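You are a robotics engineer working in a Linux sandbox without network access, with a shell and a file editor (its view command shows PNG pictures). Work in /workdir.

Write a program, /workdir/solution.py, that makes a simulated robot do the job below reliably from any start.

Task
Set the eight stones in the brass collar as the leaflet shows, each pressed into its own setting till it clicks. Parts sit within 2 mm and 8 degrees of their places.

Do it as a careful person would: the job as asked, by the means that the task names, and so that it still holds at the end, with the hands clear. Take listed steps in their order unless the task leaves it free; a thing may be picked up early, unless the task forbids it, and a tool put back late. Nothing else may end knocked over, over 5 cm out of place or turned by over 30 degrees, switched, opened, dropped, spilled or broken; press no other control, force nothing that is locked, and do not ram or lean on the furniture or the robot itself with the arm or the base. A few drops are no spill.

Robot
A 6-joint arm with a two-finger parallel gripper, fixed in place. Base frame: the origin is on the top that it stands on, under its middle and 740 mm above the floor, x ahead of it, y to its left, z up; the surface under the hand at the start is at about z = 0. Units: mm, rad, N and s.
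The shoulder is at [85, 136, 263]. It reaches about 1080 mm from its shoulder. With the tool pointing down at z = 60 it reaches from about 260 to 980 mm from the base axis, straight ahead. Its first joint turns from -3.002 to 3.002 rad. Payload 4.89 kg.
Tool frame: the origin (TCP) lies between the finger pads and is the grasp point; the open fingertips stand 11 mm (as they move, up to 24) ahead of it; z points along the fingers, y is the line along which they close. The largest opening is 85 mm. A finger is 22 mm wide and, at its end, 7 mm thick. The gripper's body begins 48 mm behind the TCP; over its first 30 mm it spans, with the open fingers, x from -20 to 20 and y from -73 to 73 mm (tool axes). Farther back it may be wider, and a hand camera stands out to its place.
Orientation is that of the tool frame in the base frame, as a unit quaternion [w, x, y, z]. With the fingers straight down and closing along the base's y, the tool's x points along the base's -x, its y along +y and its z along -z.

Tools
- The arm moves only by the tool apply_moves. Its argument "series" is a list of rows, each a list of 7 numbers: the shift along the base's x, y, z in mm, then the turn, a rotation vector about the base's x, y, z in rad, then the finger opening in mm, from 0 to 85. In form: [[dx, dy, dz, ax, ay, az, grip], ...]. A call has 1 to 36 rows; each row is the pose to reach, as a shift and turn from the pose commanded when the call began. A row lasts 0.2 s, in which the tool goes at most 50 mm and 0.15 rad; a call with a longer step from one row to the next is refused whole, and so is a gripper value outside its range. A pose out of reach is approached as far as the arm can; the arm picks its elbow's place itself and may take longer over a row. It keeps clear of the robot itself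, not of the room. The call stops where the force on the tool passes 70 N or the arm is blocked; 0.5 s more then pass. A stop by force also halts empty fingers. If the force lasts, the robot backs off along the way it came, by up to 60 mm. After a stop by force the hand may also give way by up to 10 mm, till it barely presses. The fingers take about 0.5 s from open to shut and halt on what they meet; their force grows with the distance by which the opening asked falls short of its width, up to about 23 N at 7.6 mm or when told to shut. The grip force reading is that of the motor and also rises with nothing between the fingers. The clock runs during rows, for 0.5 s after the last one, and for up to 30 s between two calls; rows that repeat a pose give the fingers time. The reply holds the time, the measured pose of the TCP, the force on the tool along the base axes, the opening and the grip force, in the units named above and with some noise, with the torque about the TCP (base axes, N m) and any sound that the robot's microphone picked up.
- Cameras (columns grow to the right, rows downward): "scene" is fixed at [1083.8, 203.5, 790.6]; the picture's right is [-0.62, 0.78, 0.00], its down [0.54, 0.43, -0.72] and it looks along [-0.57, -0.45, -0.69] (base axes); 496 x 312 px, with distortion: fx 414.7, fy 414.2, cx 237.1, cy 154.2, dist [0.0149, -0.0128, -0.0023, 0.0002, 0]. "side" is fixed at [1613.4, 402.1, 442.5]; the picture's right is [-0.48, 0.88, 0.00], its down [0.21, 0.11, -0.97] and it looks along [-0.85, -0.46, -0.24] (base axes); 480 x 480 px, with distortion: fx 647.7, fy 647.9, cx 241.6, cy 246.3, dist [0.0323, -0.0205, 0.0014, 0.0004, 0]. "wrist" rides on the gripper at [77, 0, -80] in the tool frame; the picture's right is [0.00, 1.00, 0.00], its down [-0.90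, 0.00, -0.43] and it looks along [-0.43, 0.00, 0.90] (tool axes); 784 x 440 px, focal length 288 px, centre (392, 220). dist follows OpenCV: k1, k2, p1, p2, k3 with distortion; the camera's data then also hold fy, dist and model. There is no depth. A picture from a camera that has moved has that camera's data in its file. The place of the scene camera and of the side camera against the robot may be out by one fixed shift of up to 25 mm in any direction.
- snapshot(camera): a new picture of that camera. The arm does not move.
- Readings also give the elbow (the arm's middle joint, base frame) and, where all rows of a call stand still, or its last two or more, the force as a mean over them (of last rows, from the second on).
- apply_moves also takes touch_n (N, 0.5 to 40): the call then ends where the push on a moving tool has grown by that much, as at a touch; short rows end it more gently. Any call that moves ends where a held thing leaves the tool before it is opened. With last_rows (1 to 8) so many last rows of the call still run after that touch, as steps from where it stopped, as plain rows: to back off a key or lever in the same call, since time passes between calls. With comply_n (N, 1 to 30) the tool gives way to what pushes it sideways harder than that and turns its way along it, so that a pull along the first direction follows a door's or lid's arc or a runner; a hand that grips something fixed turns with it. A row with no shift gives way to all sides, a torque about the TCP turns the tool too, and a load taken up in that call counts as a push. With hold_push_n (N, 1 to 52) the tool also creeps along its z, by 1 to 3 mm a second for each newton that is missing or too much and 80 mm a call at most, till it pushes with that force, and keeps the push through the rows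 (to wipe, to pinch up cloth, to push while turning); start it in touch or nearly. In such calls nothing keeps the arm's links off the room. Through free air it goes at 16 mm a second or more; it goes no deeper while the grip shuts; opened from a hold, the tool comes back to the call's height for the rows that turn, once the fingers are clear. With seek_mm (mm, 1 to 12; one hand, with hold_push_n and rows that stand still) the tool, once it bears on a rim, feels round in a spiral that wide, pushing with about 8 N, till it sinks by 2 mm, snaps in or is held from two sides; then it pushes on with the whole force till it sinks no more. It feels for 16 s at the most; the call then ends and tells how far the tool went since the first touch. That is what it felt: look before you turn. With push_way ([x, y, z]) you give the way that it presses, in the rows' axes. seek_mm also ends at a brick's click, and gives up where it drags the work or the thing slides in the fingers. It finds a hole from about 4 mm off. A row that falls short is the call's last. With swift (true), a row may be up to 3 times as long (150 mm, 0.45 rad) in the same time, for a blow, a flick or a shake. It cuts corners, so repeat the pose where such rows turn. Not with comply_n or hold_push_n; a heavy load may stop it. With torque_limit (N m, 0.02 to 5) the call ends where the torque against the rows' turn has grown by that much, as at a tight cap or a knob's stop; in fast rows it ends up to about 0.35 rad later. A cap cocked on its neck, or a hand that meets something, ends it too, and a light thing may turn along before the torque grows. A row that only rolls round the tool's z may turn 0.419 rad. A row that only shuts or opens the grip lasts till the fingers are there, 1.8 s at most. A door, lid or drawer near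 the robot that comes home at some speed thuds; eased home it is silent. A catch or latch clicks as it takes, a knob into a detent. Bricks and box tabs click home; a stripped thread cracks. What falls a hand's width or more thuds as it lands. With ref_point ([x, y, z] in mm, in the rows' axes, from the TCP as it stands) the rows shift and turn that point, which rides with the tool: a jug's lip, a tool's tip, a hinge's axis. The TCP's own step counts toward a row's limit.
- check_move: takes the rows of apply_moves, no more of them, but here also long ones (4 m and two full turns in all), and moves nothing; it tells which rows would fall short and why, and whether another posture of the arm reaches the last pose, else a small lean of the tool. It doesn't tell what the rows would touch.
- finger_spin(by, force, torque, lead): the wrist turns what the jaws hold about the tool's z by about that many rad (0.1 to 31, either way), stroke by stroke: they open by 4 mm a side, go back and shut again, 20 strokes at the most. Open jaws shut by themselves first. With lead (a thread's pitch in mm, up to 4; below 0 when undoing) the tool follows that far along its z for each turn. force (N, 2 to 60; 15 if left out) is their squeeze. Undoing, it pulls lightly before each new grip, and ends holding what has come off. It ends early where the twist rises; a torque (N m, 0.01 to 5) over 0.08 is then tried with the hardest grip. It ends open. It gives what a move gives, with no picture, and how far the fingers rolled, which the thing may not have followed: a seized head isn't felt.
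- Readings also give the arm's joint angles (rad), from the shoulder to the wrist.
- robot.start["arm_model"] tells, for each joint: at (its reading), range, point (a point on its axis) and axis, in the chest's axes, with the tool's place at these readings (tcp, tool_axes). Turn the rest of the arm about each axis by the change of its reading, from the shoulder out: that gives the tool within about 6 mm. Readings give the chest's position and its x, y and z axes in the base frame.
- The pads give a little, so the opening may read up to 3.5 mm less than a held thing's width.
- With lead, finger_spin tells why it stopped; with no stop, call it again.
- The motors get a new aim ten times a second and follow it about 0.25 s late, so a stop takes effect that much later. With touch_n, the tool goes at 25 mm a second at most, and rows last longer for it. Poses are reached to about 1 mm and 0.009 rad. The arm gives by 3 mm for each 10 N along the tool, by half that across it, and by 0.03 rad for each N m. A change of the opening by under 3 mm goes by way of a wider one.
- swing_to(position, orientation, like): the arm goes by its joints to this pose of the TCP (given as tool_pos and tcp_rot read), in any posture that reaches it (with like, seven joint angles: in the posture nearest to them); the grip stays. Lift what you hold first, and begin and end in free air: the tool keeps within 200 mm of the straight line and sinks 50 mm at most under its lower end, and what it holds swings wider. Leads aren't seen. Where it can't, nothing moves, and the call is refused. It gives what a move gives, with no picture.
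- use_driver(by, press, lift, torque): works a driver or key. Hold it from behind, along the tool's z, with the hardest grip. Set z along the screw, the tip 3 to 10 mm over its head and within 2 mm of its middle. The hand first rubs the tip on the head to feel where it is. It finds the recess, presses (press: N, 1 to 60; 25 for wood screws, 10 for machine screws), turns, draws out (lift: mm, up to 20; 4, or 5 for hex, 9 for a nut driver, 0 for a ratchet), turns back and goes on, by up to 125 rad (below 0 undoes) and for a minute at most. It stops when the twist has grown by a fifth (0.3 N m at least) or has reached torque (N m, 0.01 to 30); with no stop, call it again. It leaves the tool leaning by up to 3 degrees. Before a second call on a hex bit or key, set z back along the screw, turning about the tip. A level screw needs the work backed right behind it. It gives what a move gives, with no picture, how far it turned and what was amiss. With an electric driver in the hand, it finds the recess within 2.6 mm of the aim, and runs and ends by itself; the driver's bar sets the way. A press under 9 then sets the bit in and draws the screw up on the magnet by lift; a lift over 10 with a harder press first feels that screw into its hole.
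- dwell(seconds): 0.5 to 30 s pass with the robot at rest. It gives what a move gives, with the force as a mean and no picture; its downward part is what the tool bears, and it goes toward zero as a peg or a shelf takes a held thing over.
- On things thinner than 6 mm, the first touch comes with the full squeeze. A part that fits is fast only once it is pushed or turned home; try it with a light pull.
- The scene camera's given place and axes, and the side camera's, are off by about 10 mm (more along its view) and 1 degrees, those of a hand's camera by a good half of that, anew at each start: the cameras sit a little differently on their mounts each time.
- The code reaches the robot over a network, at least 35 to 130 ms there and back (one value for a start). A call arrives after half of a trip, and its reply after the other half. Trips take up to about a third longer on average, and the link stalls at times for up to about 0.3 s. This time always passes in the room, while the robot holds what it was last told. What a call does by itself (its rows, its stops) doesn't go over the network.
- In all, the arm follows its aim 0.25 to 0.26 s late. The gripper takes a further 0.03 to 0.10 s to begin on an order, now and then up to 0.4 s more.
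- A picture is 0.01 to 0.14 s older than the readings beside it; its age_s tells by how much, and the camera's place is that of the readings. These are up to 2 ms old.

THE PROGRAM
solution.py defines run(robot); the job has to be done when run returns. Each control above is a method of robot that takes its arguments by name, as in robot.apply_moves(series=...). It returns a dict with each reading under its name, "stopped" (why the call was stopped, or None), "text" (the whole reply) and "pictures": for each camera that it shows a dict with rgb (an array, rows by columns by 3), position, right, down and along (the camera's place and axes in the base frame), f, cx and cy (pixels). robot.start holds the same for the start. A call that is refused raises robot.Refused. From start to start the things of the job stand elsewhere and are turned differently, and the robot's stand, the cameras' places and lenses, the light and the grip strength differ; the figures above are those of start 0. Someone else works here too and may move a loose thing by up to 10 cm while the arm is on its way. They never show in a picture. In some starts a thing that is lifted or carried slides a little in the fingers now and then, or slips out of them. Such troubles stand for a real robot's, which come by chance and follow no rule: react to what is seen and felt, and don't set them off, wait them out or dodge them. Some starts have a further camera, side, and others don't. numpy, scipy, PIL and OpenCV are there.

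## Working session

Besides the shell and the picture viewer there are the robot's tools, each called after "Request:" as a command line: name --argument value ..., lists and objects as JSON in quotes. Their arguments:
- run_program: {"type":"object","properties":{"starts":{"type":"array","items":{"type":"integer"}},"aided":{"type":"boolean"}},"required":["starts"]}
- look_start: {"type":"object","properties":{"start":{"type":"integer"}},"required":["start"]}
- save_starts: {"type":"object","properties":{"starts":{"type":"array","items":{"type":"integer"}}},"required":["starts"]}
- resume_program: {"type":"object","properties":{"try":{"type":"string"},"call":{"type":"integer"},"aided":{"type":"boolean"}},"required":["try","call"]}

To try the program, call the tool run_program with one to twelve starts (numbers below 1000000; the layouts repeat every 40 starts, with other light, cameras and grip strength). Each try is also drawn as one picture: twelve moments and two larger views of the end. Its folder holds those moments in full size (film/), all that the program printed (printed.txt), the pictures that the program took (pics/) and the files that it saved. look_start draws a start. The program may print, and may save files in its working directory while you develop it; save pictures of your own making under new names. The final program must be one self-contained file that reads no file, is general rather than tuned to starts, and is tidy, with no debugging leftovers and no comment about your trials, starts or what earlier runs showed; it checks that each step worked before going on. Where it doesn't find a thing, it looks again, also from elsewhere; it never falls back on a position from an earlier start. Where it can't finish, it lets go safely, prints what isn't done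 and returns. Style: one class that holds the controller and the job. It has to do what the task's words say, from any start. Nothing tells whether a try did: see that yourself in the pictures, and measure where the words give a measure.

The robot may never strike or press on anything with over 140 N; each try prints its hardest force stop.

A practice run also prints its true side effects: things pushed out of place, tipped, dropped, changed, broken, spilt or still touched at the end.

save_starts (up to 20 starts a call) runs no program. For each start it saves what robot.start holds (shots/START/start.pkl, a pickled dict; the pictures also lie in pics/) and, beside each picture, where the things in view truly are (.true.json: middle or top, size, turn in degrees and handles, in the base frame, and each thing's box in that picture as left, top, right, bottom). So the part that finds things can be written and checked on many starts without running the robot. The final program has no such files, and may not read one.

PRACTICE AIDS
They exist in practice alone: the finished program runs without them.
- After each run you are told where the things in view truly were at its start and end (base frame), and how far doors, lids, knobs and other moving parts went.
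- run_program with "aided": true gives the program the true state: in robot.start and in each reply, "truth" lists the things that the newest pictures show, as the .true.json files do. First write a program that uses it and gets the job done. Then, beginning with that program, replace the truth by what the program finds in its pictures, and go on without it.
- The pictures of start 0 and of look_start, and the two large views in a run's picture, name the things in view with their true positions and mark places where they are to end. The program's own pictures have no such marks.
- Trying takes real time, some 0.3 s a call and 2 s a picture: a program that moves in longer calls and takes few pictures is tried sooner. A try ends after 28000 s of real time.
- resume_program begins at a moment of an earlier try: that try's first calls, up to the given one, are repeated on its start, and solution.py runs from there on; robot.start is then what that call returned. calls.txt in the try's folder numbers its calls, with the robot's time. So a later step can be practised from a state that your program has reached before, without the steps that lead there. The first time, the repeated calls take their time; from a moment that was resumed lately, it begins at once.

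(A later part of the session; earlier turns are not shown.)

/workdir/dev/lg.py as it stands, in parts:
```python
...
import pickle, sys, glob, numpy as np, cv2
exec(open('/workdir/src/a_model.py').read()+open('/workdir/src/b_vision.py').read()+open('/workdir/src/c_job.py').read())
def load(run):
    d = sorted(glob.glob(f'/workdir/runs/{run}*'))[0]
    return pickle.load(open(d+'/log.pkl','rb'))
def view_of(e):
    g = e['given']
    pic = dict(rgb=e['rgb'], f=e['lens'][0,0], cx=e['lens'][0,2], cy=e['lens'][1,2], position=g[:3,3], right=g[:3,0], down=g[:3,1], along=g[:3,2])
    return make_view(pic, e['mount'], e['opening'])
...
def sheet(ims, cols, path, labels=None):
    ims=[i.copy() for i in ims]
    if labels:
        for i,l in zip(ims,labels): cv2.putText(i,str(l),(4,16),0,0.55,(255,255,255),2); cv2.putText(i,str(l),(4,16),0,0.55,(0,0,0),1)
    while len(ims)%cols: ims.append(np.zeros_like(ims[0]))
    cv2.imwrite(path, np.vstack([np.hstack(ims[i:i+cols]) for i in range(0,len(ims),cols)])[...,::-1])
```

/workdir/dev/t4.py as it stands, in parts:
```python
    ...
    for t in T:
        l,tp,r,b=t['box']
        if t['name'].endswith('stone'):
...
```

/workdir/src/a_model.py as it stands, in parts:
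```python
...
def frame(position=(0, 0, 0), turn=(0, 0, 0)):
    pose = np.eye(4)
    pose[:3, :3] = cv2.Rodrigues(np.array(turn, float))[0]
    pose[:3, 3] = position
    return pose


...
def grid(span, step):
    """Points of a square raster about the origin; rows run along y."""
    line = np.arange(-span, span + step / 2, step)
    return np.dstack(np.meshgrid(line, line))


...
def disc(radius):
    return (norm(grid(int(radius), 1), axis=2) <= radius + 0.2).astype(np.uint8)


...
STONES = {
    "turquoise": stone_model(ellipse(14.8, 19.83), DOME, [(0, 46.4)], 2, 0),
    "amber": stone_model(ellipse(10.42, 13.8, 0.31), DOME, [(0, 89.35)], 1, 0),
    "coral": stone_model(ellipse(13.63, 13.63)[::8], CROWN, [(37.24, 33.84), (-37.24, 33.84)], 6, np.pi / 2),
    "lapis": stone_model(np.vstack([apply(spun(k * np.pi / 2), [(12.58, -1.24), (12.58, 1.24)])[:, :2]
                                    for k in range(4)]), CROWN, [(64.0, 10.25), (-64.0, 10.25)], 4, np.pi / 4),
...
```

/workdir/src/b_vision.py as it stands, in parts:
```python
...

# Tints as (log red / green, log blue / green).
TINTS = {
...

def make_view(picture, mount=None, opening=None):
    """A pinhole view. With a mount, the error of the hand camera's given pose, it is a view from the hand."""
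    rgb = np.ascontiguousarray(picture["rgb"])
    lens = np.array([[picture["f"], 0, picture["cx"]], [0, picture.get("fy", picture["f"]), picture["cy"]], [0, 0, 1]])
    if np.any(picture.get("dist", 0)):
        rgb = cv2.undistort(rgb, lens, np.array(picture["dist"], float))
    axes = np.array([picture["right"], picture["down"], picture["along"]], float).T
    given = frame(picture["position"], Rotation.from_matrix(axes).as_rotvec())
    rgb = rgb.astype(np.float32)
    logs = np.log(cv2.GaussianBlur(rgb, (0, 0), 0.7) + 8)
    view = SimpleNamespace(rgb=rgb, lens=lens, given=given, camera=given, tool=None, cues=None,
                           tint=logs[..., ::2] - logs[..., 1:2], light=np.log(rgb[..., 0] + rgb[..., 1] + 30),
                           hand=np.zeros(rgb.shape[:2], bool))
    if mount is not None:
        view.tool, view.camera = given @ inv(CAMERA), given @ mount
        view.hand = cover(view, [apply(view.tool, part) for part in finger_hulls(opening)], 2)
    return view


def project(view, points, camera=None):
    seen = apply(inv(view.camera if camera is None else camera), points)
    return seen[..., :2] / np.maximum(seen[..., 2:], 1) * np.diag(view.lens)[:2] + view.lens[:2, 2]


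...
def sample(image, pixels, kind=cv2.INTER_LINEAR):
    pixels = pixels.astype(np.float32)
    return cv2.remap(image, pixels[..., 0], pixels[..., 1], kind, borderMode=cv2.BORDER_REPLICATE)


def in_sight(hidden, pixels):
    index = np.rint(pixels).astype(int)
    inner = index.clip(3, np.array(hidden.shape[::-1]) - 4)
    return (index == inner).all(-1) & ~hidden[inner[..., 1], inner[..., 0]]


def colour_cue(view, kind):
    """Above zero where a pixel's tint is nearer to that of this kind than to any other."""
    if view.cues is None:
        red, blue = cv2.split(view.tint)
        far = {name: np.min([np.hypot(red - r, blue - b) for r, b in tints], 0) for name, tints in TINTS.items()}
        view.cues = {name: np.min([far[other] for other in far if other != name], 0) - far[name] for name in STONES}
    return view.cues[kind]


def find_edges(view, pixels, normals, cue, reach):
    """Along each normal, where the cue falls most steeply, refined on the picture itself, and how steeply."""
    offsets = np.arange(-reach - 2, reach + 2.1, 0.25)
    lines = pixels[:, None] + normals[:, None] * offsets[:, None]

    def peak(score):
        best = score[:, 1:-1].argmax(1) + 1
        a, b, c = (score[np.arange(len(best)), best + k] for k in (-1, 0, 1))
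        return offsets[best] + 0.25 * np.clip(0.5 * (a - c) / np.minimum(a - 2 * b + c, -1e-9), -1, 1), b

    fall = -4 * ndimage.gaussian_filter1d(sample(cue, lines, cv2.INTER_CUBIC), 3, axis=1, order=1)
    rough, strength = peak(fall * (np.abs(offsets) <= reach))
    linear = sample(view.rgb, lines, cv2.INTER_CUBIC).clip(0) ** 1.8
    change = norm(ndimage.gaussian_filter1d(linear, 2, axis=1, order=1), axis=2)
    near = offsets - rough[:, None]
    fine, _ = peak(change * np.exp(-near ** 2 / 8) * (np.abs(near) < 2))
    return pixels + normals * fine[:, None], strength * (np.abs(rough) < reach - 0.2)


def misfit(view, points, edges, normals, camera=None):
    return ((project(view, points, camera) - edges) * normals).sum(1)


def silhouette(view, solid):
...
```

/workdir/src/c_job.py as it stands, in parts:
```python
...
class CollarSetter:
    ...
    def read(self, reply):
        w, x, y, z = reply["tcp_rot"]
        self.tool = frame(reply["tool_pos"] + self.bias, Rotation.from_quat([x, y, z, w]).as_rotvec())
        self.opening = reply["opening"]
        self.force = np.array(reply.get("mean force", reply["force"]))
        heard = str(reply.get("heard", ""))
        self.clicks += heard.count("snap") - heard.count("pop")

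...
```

View /tmp/o.png

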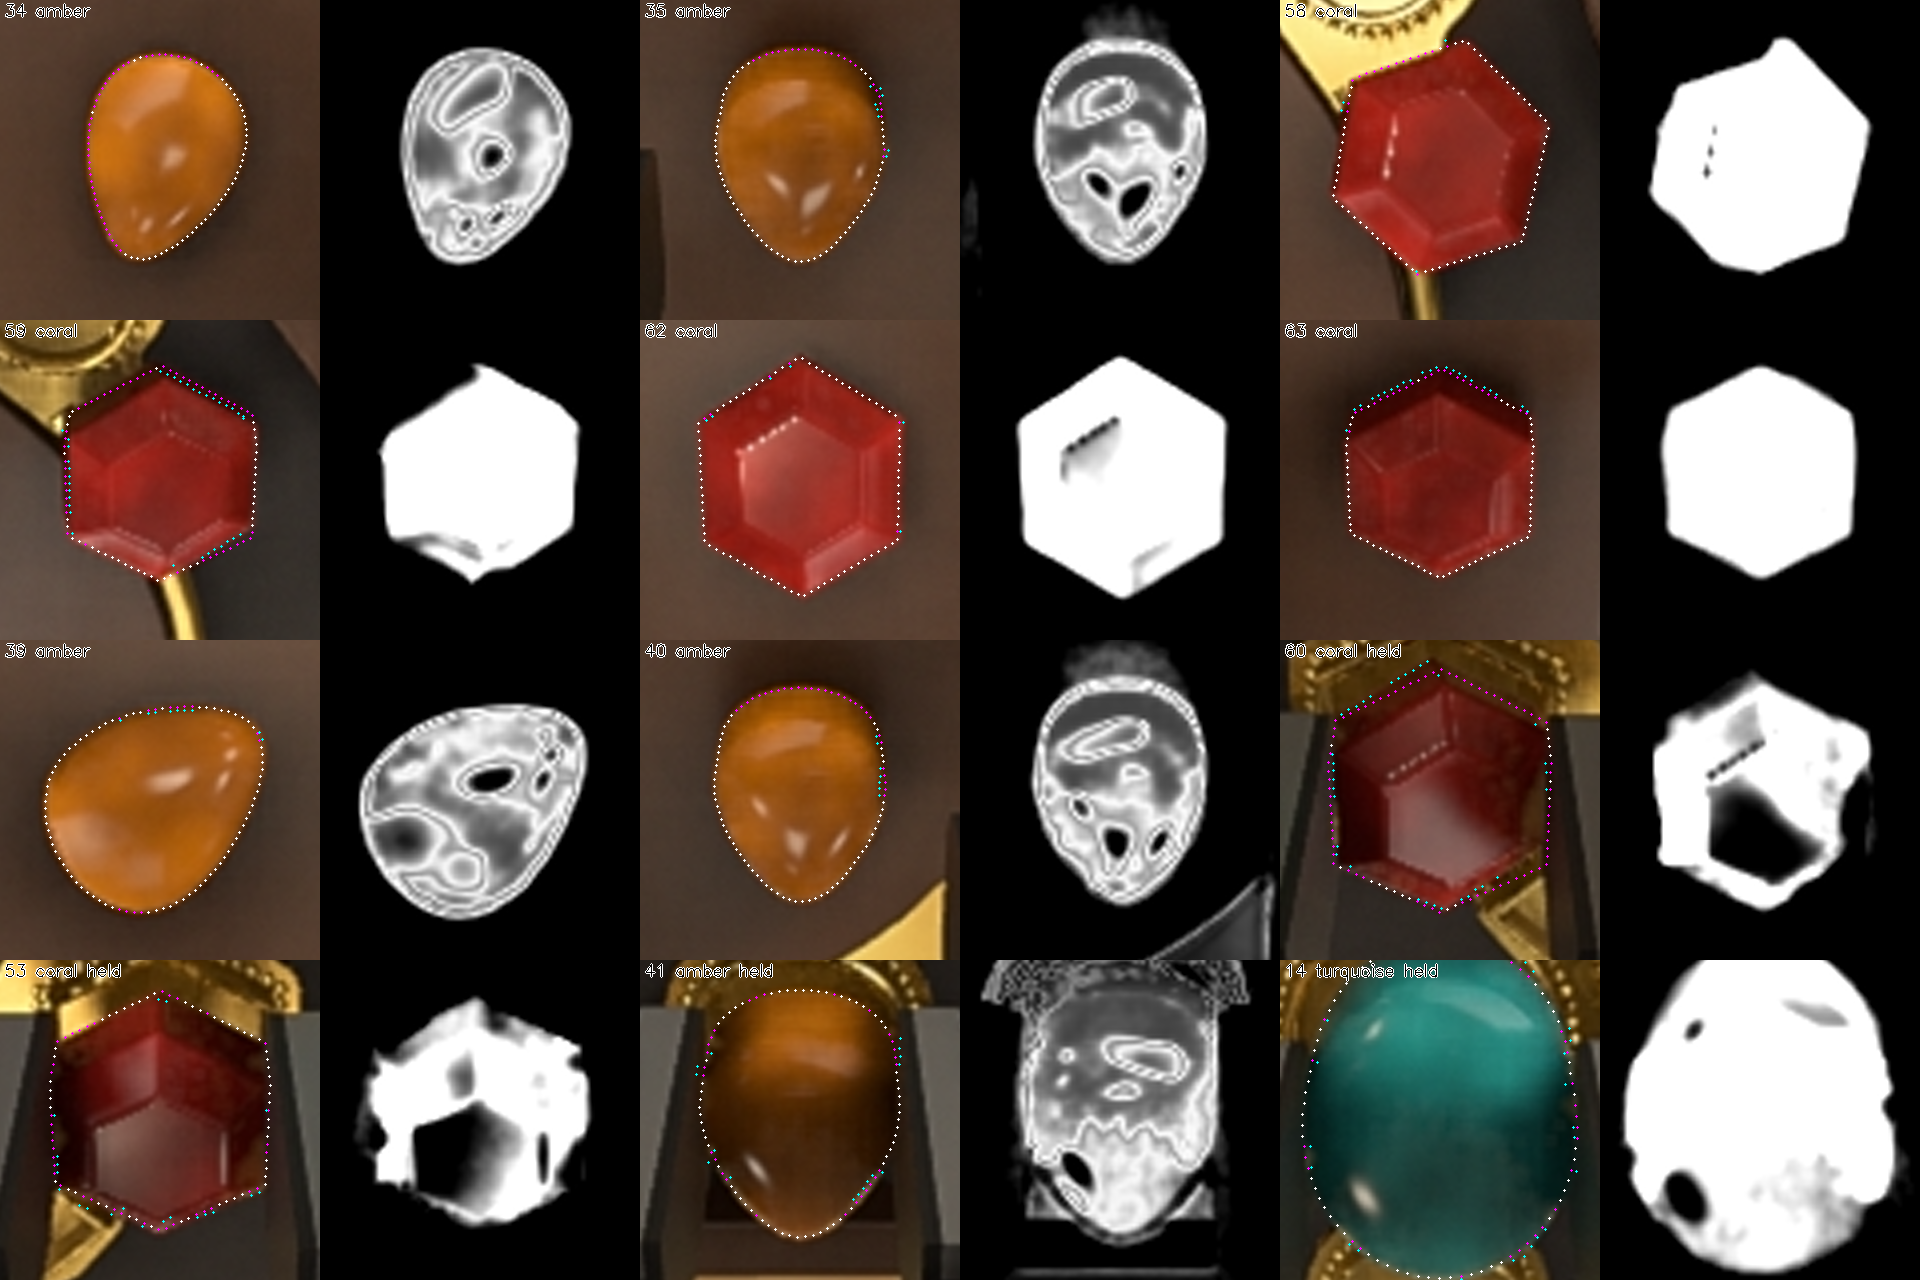

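```bash
cd /workdir/dev; sed -i "s/        l,tp,r,b=t\['box'\]/        if 'box' not in t: continue\n        l,tp,r,b=t['box']/" t4.py && python t4.py && echo ok
```

```text
ok
```

View /tmp/o.png

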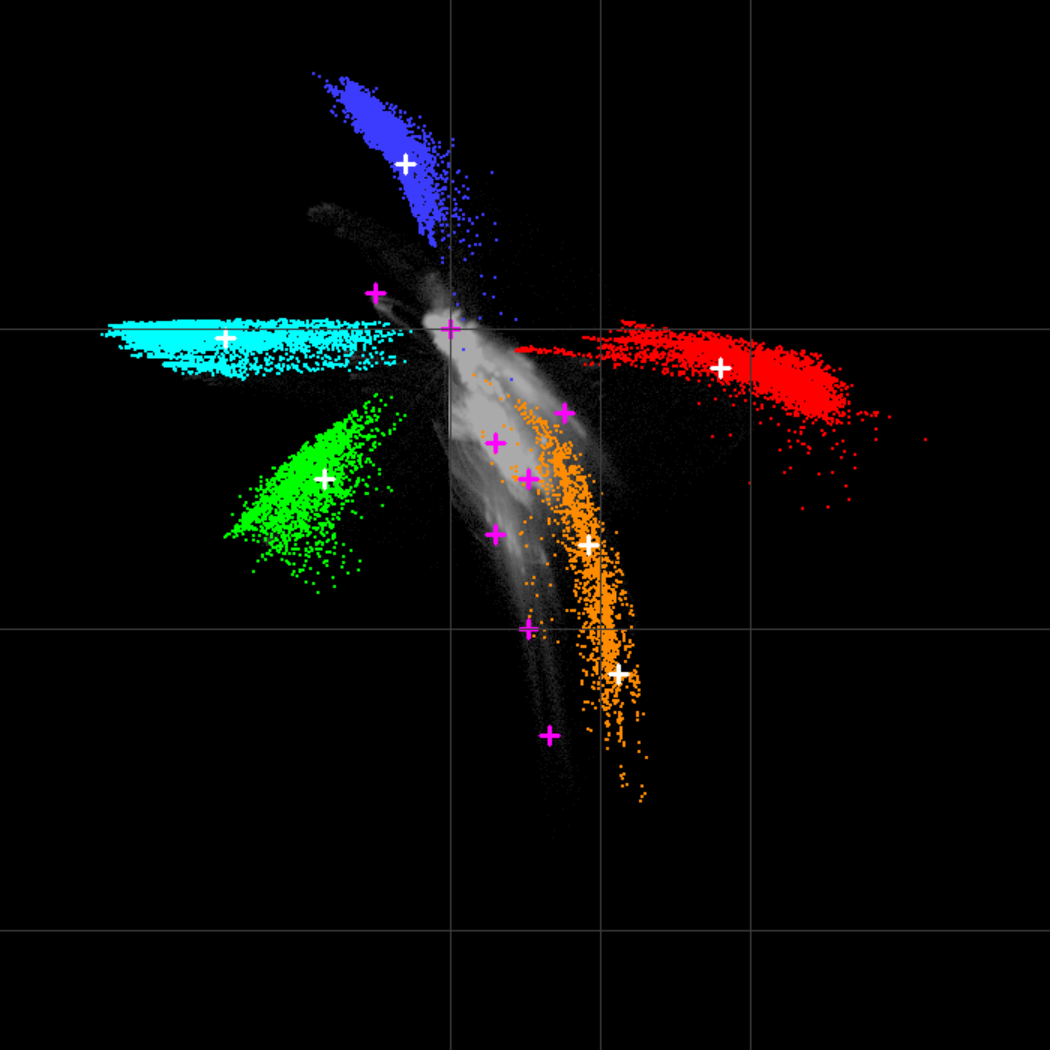

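```bash
cd /workdir/dev; cat > t5.py <<'EOF'
exec(open('/workdir/dev/lg.py').read())
import json
L = load('012')
ims=[]
def show(v,c,half=110):
    idx=v.tint[...,0]+0.6*v.tint[...,1]
    x0,y0=int(np.clip(c[0]-half,0,784-2*half)),int(np.clip(c[1]-half,0,440-2*half))
    s=np.s_[y0:y0+2*half,x0:x0+2*half]
    free=~v.hand[s]
    i=idx[s]-np.median(idx[s][free]); l=v.light[s]-np.percentile(v.light[s][free],80)
    a=v.rgb[s].astype(np.uint8)
    b=np.dstack([np.clip(128+i*600,0,255)]*3).astype(np.uint8)
    m=((i>0.08)&(l<-0.3)).astype(np.uint8); m=cv2.morphologyEx(cv2.morphologyEx(m,cv2.MORPH_CLOSE,disc(2)),cv2.MORPH_OPEN,disc(2))
    c=a.copy(); c[m>0]=(255,0,255)
    return [a,b,c]
for n in (17,18,140,141,143):
    e=L[n]; v=view_of(e); pose=L[n]['ground'][3]
    ims+=show(v,project(v,pose[:3,3][None])[0])
k=0
for s in range(40):
    d=pickle.load(open(f'../shots/{s}/start.pkl','rb'))
    v=make_view(d['pictures']['wrist'],np.eye(4),85)
    T=json.load(open(f'../shots/{s}/pics/000_wrist.true.json'))['things']
    for t in T:
        if 'tray' in t['name'] and 'box' in t:
            l,tp,r,b=t['box']; c=((l+r)/2,(tp+b)/2)
            if 80<c[0]<700 and 40<c[1]<330 and k<13: ims+=show(v,c); k+=1; break
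sheet(ims,9,'/tmp/o.png')
EOF
python t5.py
```

```text
(no output)
```

View /tmp/o.png

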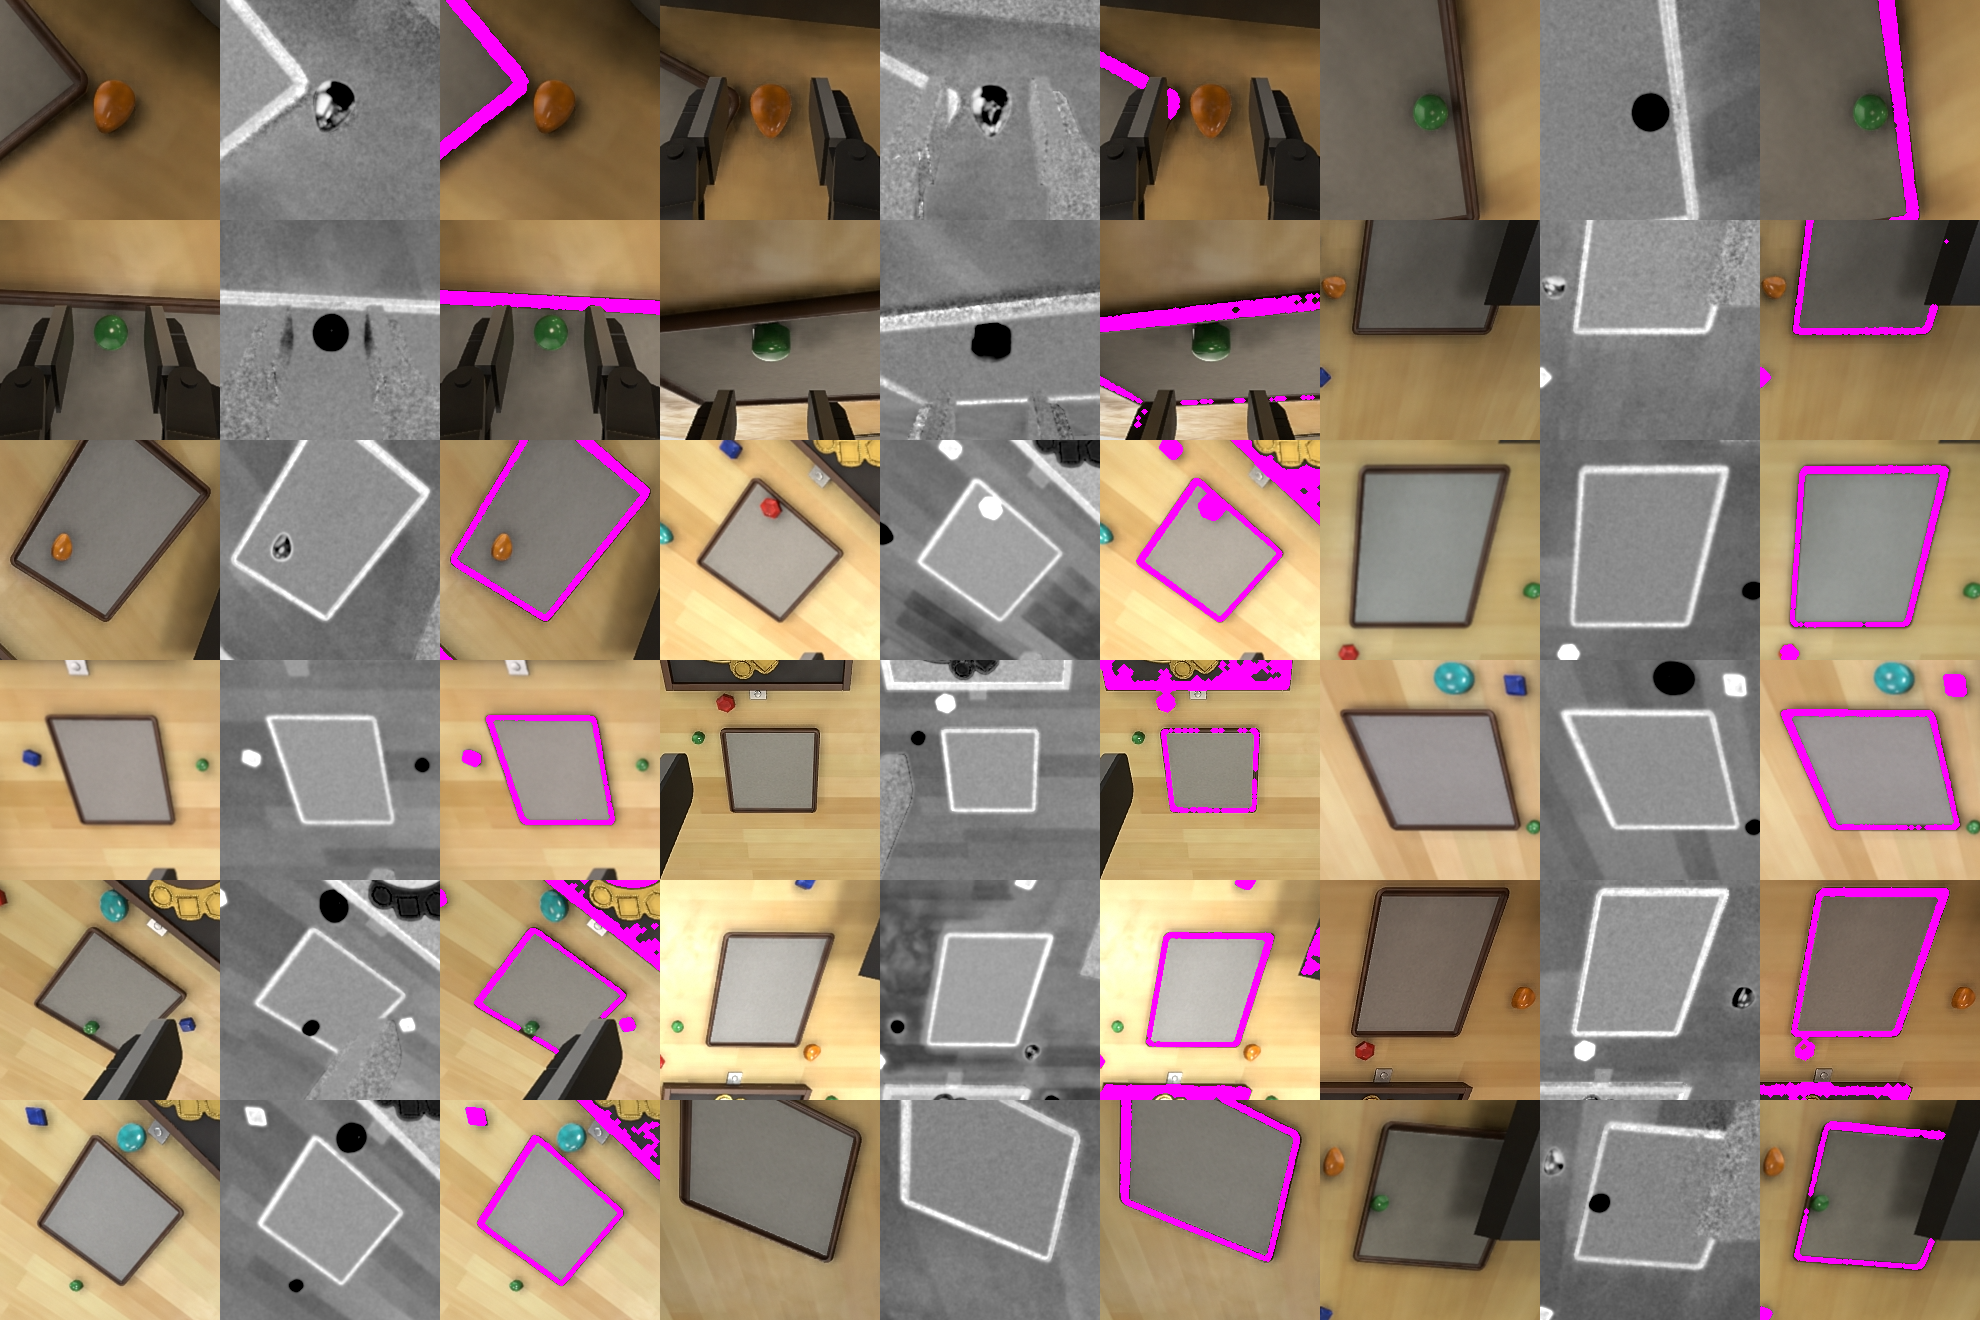

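```bash
cd /workdir/dev; cat > t6.py <<'EOF'
exec(open('/workdir/dev/lg.py').read())
import json
np.set_printoptions(suppress=True,precision=2,linewidth=200)
for s in range(40):
    d=pickle.load(open(f'../shots/{s}/start.pkl','rb'))
    o=f'{s:2d}'
    for cam in ('wrist','scene'):
        v=make_view(d['pictures'][cam],*((np.eye(4),85) if cam=='wrist' else ()))
        T=json.load(open(f'../shots/{s}/pics/000_{cam}.true.json'))['things']
        w=~v.hand&(v.tint[...,1]<-0.3)&(v.light>np.percentile(v.light,40))
        wt=np.median(v.tint[w],0)
        o+=f' | {cam} wood {wt[0]:.2f} {wt[1]:.2f} 95% {np.percentile(v.tint[w][:,0],98):.2f} rgb {np.median(v.rgb[w],0)}'
        a='         -        '
        for t in T:
            if 'amber' in t['name'] and 'box' in t:
                l,tp,r,b=t['box']; cx,cy=(l+r)//2,(tp+b)//2; h=max(1,int(min(r-l,b-tp)*0.25))
                if cx-h>0 and cy-h>0 and cx+h<v.rgb.shape[1] and cy+h<v.rgb.shape[0] and not v.hand[cy,cx]:
                    at=np.median(v.tint[cy-h:cy+h,cx-h:cx+h].reshape(-1,2),0); a=f' amber {at[0]:.2f} {at[1]:.2f} d {at[0]-wt[0]:.2f}'
        o+=a
    print(o)
EOF
python t6.py
```

```text
 0 | wrist wood 0.20 -0.42 95% 0.27 rgb [192. 155. 100.]         -         | scene wood 0.18 -0.41 95% 0.25 rgb [203. 168. 110.] amber 0.47 -0.74 d 0.29
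 1 | wrist wood 0.11 -0.34 95% 0.15 rgb [178. 158. 111.]         -         | scene wood 0.13 -0.35 95% 0.19 rgb [192. 164. 112.] amber 0.40 -0.68 d 0.27
 2 | wrist wood 0.16 -0.33 95% 0.23 rgb [252. 211. 149.] amber 0.38 -0.64 d 0.23 | scene wood 0.14 -0.32 95% 0.19 rgb [217. 188. 133.] amber 0.22 -0.30 d 0.08
 3 | wrist wood 0.20 -0.49 95% 0.26 rgb [200. 162.  96.] amber 0.54 -1.22 d 0.33 | scene wood 0.19 -0.41 95% 0.26 rgb [179. 147.  94.] amber 0.50 -0.87 d 0.32
 4 | wrist wood 0.18 -0.40 95% 0.24 rgb [171. 141.  90.] amber 0.52 -0.81 d 0.33 | scene wood 0.16 -0.40 95% 0.23 rgb [156. 131.  85.] amber 0.41 -0.51 d 0.25
 5 | wrist wood 0.17 -0.36 95% 0.23 rgb [178. 148. 100.] amber 0.48 -0.89 d 0.31 | scene wood 0.17 -0.35 95% 0.22 rgb [189. 158. 109.] amber 0.33 -0.36 d 0.17
 6 | wrist wood 0.18 -0.35 95% 0.23 rgb [189. 157. 109.] amber 0.48 -0.77 d 0.30 | scene wood 0.18 -0.36 95% 0.24 rgb [178. 145.  98.] amber 0.48 -0.74 d 0.30
 7 | wrist wood 0.14 -0.36 95% 0.18 rgb [177. 153. 104.]         -         | scene wood 0.15 -0.37 95% 0.21 rgb [167. 142.  95.] amber 0.38 -0.51 d 0.23
 8 | wrist wood 0.17 -0.37 95% 0.22 rgb [236. 197. 134.]         -         | scene wood 0.19 -0.36 95% 0.25 rgb [219. 179. 123.] amber 0.41 -0.50 d 0.22
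 9 | wrist wood 0.13 -0.37 95% 0.18 rgb [184. 160. 109.] amber 0.43 -0.87 d 0.30 | scene wood 0.17 -0.40 95% 0.24 rgb [220. 183. 120.] amber 0.51 -1.01 d 0.34
10 | wrist wood 0.20 -0.39 95% 0.29 rgb [181. 146.  95.] amber 0.53 -0.91 d 0.33 | scene wood 0.19 -0.40 95% 0.25 rgb [190. 155. 102.] amber 0.53 -1.06 d 0.34
11 | wrist wood 0.18 -0.34 95% 0.32 rgb [208. 172. 120.]         -         | scene wood 0.16 -0.35 95% 0.22 rgb [203. 173. 120.] amber 0.46 -0.86 d 0.30
12 | wrist wood 0.14 -0.34 95% 0.21 rgb [181. 155. 107.]         -         | scene wood 0.20 -0.38 95% 0.26 rgb [217. 176. 117.] amber 0.46 -0.72 d 0.26
13 | wrist wood 0.16 -0.39 95% 0.22 rgb [199. 168. 110.]         -         | scene wood 0.20 -0.41 95% 0.26 rgb [219. 177. 115.] amber 0.46 -0.63 d 0.26
14 | wrist wood 0.18 -0.34 95% 0.24 rgb [197. 163. 113.] amber 0.48 -0.64 d 0.30 | scene wood 0.19 -0.35 95% 0.24 rgb [183. 149. 102.] amber 0.51 -0.81 d 0.32
15 | wrist wood 0.17 -0.39 95% 0.21 rgb [182. 152.  99.] amber 0.50 -0.95 d 0.34 | scene wood 0.15 -0.39 95% 0.22 rgb [165. 141.  93.] amber 0.44 -0.74 d 0.29
16 | wrist wood 0.21 -0.38 95% 0.29 rgb [194. 154.  99.] amber 0.46 -0.53 d 0.25 | scene wood 0.19 -0.40 95% 0.28 rgb [192. 156. 101.] amber 0.45 -0.68 d 0.26
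17 | wrist wood 0.14 -0.37 95% 0.22 rgb [175. 151. 102.] amber 0.45 -0.74 d 0.31 | scene wood 0.17 -0.38 95% 0.24 rgb [181. 151. 101.] amber 0.48 -0.80 d 0.31
18 | wrist wood 0.19 -0.41 95% 0.24 rgb [205. 165. 107.]         -         | scene wood 0.15 -0.40 95% 0.21 rgb [181. 153. 100.] amber 0.43 -0.62 d 0.27
19 | wrist wood 0.13 -0.34 95% 0.22 rgb [254. 219. 153.] amber 0.33 -0.71 d 0.19 | scene wood 0.14 -0.35 95% 0.22 rgb [206. 176. 121.] amber 0.45 -0.83 d 0.30
20 | wrist wood 0.25 -0.43 95% 0.31 rgb [174. 133.  83.] amber 0.59 -1.02 d 0.34 | scene wood 0.18 -0.39 95% 0.27 rgb [191. 157. 104.] amber 0.48 -0.76 d 0.30
21 | wrist wood 0.15 -0.34 95% 0.19 rgb [205. 175. 122.]         -         | scene wood 0.20 -0.36 95% 0.27 rgb [189. 152. 104.] amber 0.46 -0.75 d 0.26
22 | wrist wood 0.16 -0.38 95% 0.23 rgb [167. 140.  93.] amber 0.49 -0.97 d 0.33 | scene wood 0.16 -0.38 95% 0.23 rgb [174. 147.  98.] amber 0.48 -0.87 d 0.32
23 | wrist wood 0.19 -0.41 95% 0.26 rgb [198. 161. 104.] amber 0.49 -0.76 d 0.30 | scene wood 0.19 -0.40 95% 0.27 rgb [218. 181. 120.] amber 0.50 -0.84 d 0.31
24 | wrist wood 0.13 -0.35 95% 0.19 rgb [204. 176. 121.] amber 0.40 -0.55 d 0.27 | scene wood 0.15 -0.33 95% 0.20 rgb [220. 188. 131.] amber 0.42 -0.76 d 0.27
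25 | wrist wood 0.18 -0.43 95% 0.23 rgb [173. 144.  89.] amber 0.52 -0.90 d 0.34 | scene wood 0.14 -0.37 95% 0.20 rgb [157. 136.  90.] amber 0.42 -0.61 d 0.29
26 | wrist wood 0.18 -0.38 95% 0.23 rgb [192. 159. 106.] amber 0.45 -0.75 d 0.28 | scene wood 0.16 -0.39 95% 0.22 rgb [159. 134.  89.] amber 0.45 -0.88 d 0.29
27 | wrist wood 0.11 -0.35 95% 0.16 rgb [205. 182. 125.]         -         | scene wood 0.19 -0.36 95% 0.26 rgb [169. 137.  92.] amber 0.50 -0.70 d 0.30
28 | wrist wood 0.17 -0.34 95% 0.22 rgb [230. 192. 132.]         -         | scene wood 0.16 -0.35 95% 0.23 rgb [210. 176. 120.] amber 0.44 -0.80 d 0.28
29 | wrist wood 0.13 -0.33 95% 0.20 rgb [150. 130.  91.] amber 0.39 -0.50 d 0.26 | scene wood 0.15 -0.36 95% 0.22 rgb [186. 158. 107.] amber 0.42 -0.64 d 0.27
30 | wrist wood 0.28 -0.46 95% 0.33 rgb [246. 183. 112.]         -         | scene wood 0.17 -0.38 95% 0.22 rgb [224. 187. 125.] amber 0.43 -0.63 d 0.26
31 | wrist wood 0.16 -0.40 95% 0.23 rgb [184. 154. 101.]         -         | scene wood 0.11 -0.36 95% 0.17 rgb [166. 147. 101.] amber 0.34 -0.52 d 0.23
32 | wrist wood 0.23 -0.37 95% 0.32 rgb [153. 120.  79.]         -         | scene wood 0.18 -0.35 95% 0.25 rgb [160. 133.  91.] amber 0.46 -0.63 d 0.28
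33 | wrist wood 0.13 -0.35 95% 0.17 rgb [193. 168. 115.] amber 0.42 -0.66 d 0.30 | scene wood 0.12 -0.33 95% 0.19 rgb [169. 149. 104.] amber 0.40 -0.75 d 0.28
34 | wrist wood 0.05 -0.34 95% 0.18 rgb [255. 241. 169.]         -         | scene wood 0.15 -0.37 95% 0.22 rgb [240. 205. 139.] amber 0.47 -0.98 d 0.32
35 | wrist wood 0.19 -0.42 95% 0.28 rgb [178. 146.  92.]         -         | scene wood 0.19 -0.44 95% 0.28 rgb [180. 148.  91.] amber 0.49 -0.79 d 0.30
36 | wrist wood 0.16 -0.35 95% 0.27 rgb [176. 148. 102.]         -         | scene wood 0.15 -0.35 95% 0.23 rgb [189. 162. 111.] amber 0.37 -0.49 d 0.22
37 | wrist wood 0.15 -0.33 95% 0.20 rgb [198. 170. 120.]         -         | scene wood 0.17 -0.33 95% 0.22 rgb [214. 179. 125.] amber 0.46 -0.81 d 0.30
38 | wrist wood 0.14 -0.35 95% 0.24 rgb [192. 164. 112.] amber 0.48 -0.76 d 0.34 | scene wood 0.16 -0.37 95% 0.23 rgb [207. 174. 117.] amber 0.46 -0.86 d 0.30
39 | wrist wood 0.16 -0.38 95% 0.23 rgb [193. 163. 109.] amber 0.44 -0.74 d 0.28 | scene wood 0.17 -0.38 95% 0.24 rgb [208. 174. 116.] amber 0.44 -0.68 d 0.27
```

```bash
cd /workdir/src; cp c_job.py ../dev/c_job_v1.py; cp b_vision.py ../dev/b_vision_v1.py; cp a_model.py ../dev/a_model_v1.py
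python - <<'EOF'
import re
s=open('b_vision.py').read()
old=s[s.index('# Tints as'):s.index('def make_view')]
new='''# Tints as lines in the plane of (log red / green, log blue / green), in a light that gives the table WOOD.
WOOD, TINT_STEP = np.array([0.17, -0.38]), 0.01
STONE_TINTS = {
    "turquoise": [(-0.65, -0.03), (-1.2, -0.03)],
    "amber": [(0.45, -0.68), (0.52, -1.1), (0.6, -2)],
    "coral": [(0.85, -0.12), (1.4, -0.3)],
    "lapis": [(-0.13, 0.52), (-0.4, 0.85)],
    "jade": [(-0.38, -0.45), (-0.7, -0.7)],
}
OTHER_TINTS = {
    "grey and wood": [(-0.25, 0.12), (0, 0), (0.15, -0.38), (0.25, -0.55)],
    "brass": [(0.12, -0.6), (0.24, -1), (0.33, -2)],
    "dark wood": [(0.1, -0.08), (0.38, -0.28), (0.5, -0.42)],
}


def cue_tables():
    """For each kind of stone, by how much a tint is nearer to its own than to any other."""
    far = {}
    for name, line in {**STONE_TINTS, **OTHER_TINTS}.items():
        corners = np.rint((np.array(line) + 2) / TINT_STEP).astype(np.int32)
        plane = cv2.polylines(np.ones(grid(2, TINT_STEP).shape[:2], np.uint8), [corners], False, 0)
        far[name] = cv2.distanceTransform(plane, cv2.DIST_L2, cv2.DIST_MASK_PRECISE) * TINT_STEP
    return {kind: np.min([far[other] for other in far if other != kind], 0) - far[kind] for kind in STONES}


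CUES = cue_tables()


'''
s=s.replace(old,new)
old=s[s.index('    logs = np.log'):s.index('    if mount is not None:')]
new='''    logs = np.log(cv2.GaussianBlur(rgb, (0, 0), 0.7) + 8)
    tint, light = logs[..., ::2] - logs[..., 1:2], np.log(rgb[..., 0] + rgb[..., 1] + 30)
    wood = (np.abs(tint - WOOD) < (0.25, 0.2)).all(2) & (light > np.median(light))
    if wood.mean() > 0.05:
        tint += WOOD - np.median(tint[wood], axis=0)
    view = SimpleNamespace(rgb=rgb, lens=lens, given=given, camera=given, tool=None, tint=tint, light=light,
                           cues={}, hand=np.zeros(light.shape, bool))
'''
s=s.replace(old,new)
old=s[s.index('def colour_cue'):s.index('def find_edges')]
new='''def colour_cue(view, kind):
    """Above zero where a pixel's tint is nearer to that of this kind than to any other."""
    if kind not in view.cues:
        view.cues[kind] = sample(CUES[kind], (view.tint + 2) / TINT_STEP)
    return view.cues[kind]


def tidy_mask(mask, gaps, specks):
    mask = cv2.morphologyEx(mask.astype(np.uint8), cv2.MORPH_CLOSE, disc(gaps))
    return cv2.morphologyEx(mask, cv2.MORPH_OPEN, disc(specks)) > 0


def rim_mask(view):
    """Pixels that have the dark reddish brown of a tray's rim, which no shadow has."""
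    redness = (view.tint - WOOD) @ (1, 0.6)
    return tidy_mask((redness > 0.12) & (view.light < np.percentile(view.light, 80) - 0.3), 2, 2)


def stone_mask(view):
    return tidy_mask(np.max([colour_cue(view, kind) for kind in STONES], 0) > 0.03, 3, 4)


def carve(views, masks, hidden, points):
    """Which points lie within the mask in every view that shows them, and are shown by one at least."""
    seen = free = False
    for view, mask, hides in zip(views, masks, hidden):
        pixels = project(view, points)
        seen, free = seen | in_sight(hides, pixels), free | in_sight(hides | mask, pixels)
    return seen & ~free


'''
s=s.replace(old,new)
open('b_vision.py','w').write(s)
EOF
cd ../dev; cat > t7.py <<'EOF'
exec(open('/workdir/dev/lg.py').read())
import json
L = load('012')
ims=[]
def show(v,c,half=110):
    x0,y0=int(np.clip(c[0]-half,0,784-2*half)),int(np.clip(c[1]-half,0,440-2*half))
    s=np.s_[y0:y0+2*half,x0:x0+2*half]
    a=v.rgb[s].astype(np.uint8)
    b=np.dstack([np.clip(128+colour_cue(v,'amber')[s]*600,0,255)]*3).astype(np.uint8)
    c=a.copy(); c[rim_mask(v)[s]]=(255,0,255); c[stone_mask(v)[s]]=(0,255,255)
    return [a,b,c]
for n,k in ((17,17),(18,18),(140,140),(34,35),(35,35),(41,41),(42,41),(46,46)):
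    e=L[n]; v=view_of(e); pose=L[k]['ground'][3] if 'ground' in L[k] else e['collar']@frame((0,89,0))
    ims+=show(v,project(v,pose[:3,3][None])[0])
k=0
for s in (2,19,20,24,29,16,14,9,33,39):
    d=pickle.load(open(f'../shots/{s}/start.pkl','rb'))
    v=make_view(d['pictures']['wrist'],np.eye(4),85)
    T=json.load(open(f'../shots/{s}/pics/000_wrist.true.json'))['things']
    for t in T:
        if 'amber' in t['name'] and 'box' in t:
            l,tp,r,b=t['box']; c=((l+r)/2,(tp+b)/2)
            ims+=show(v,c)
sheet(ims,9,'/tmp/o.png')
EOF
python t7.py
```

```text
(no output)
```

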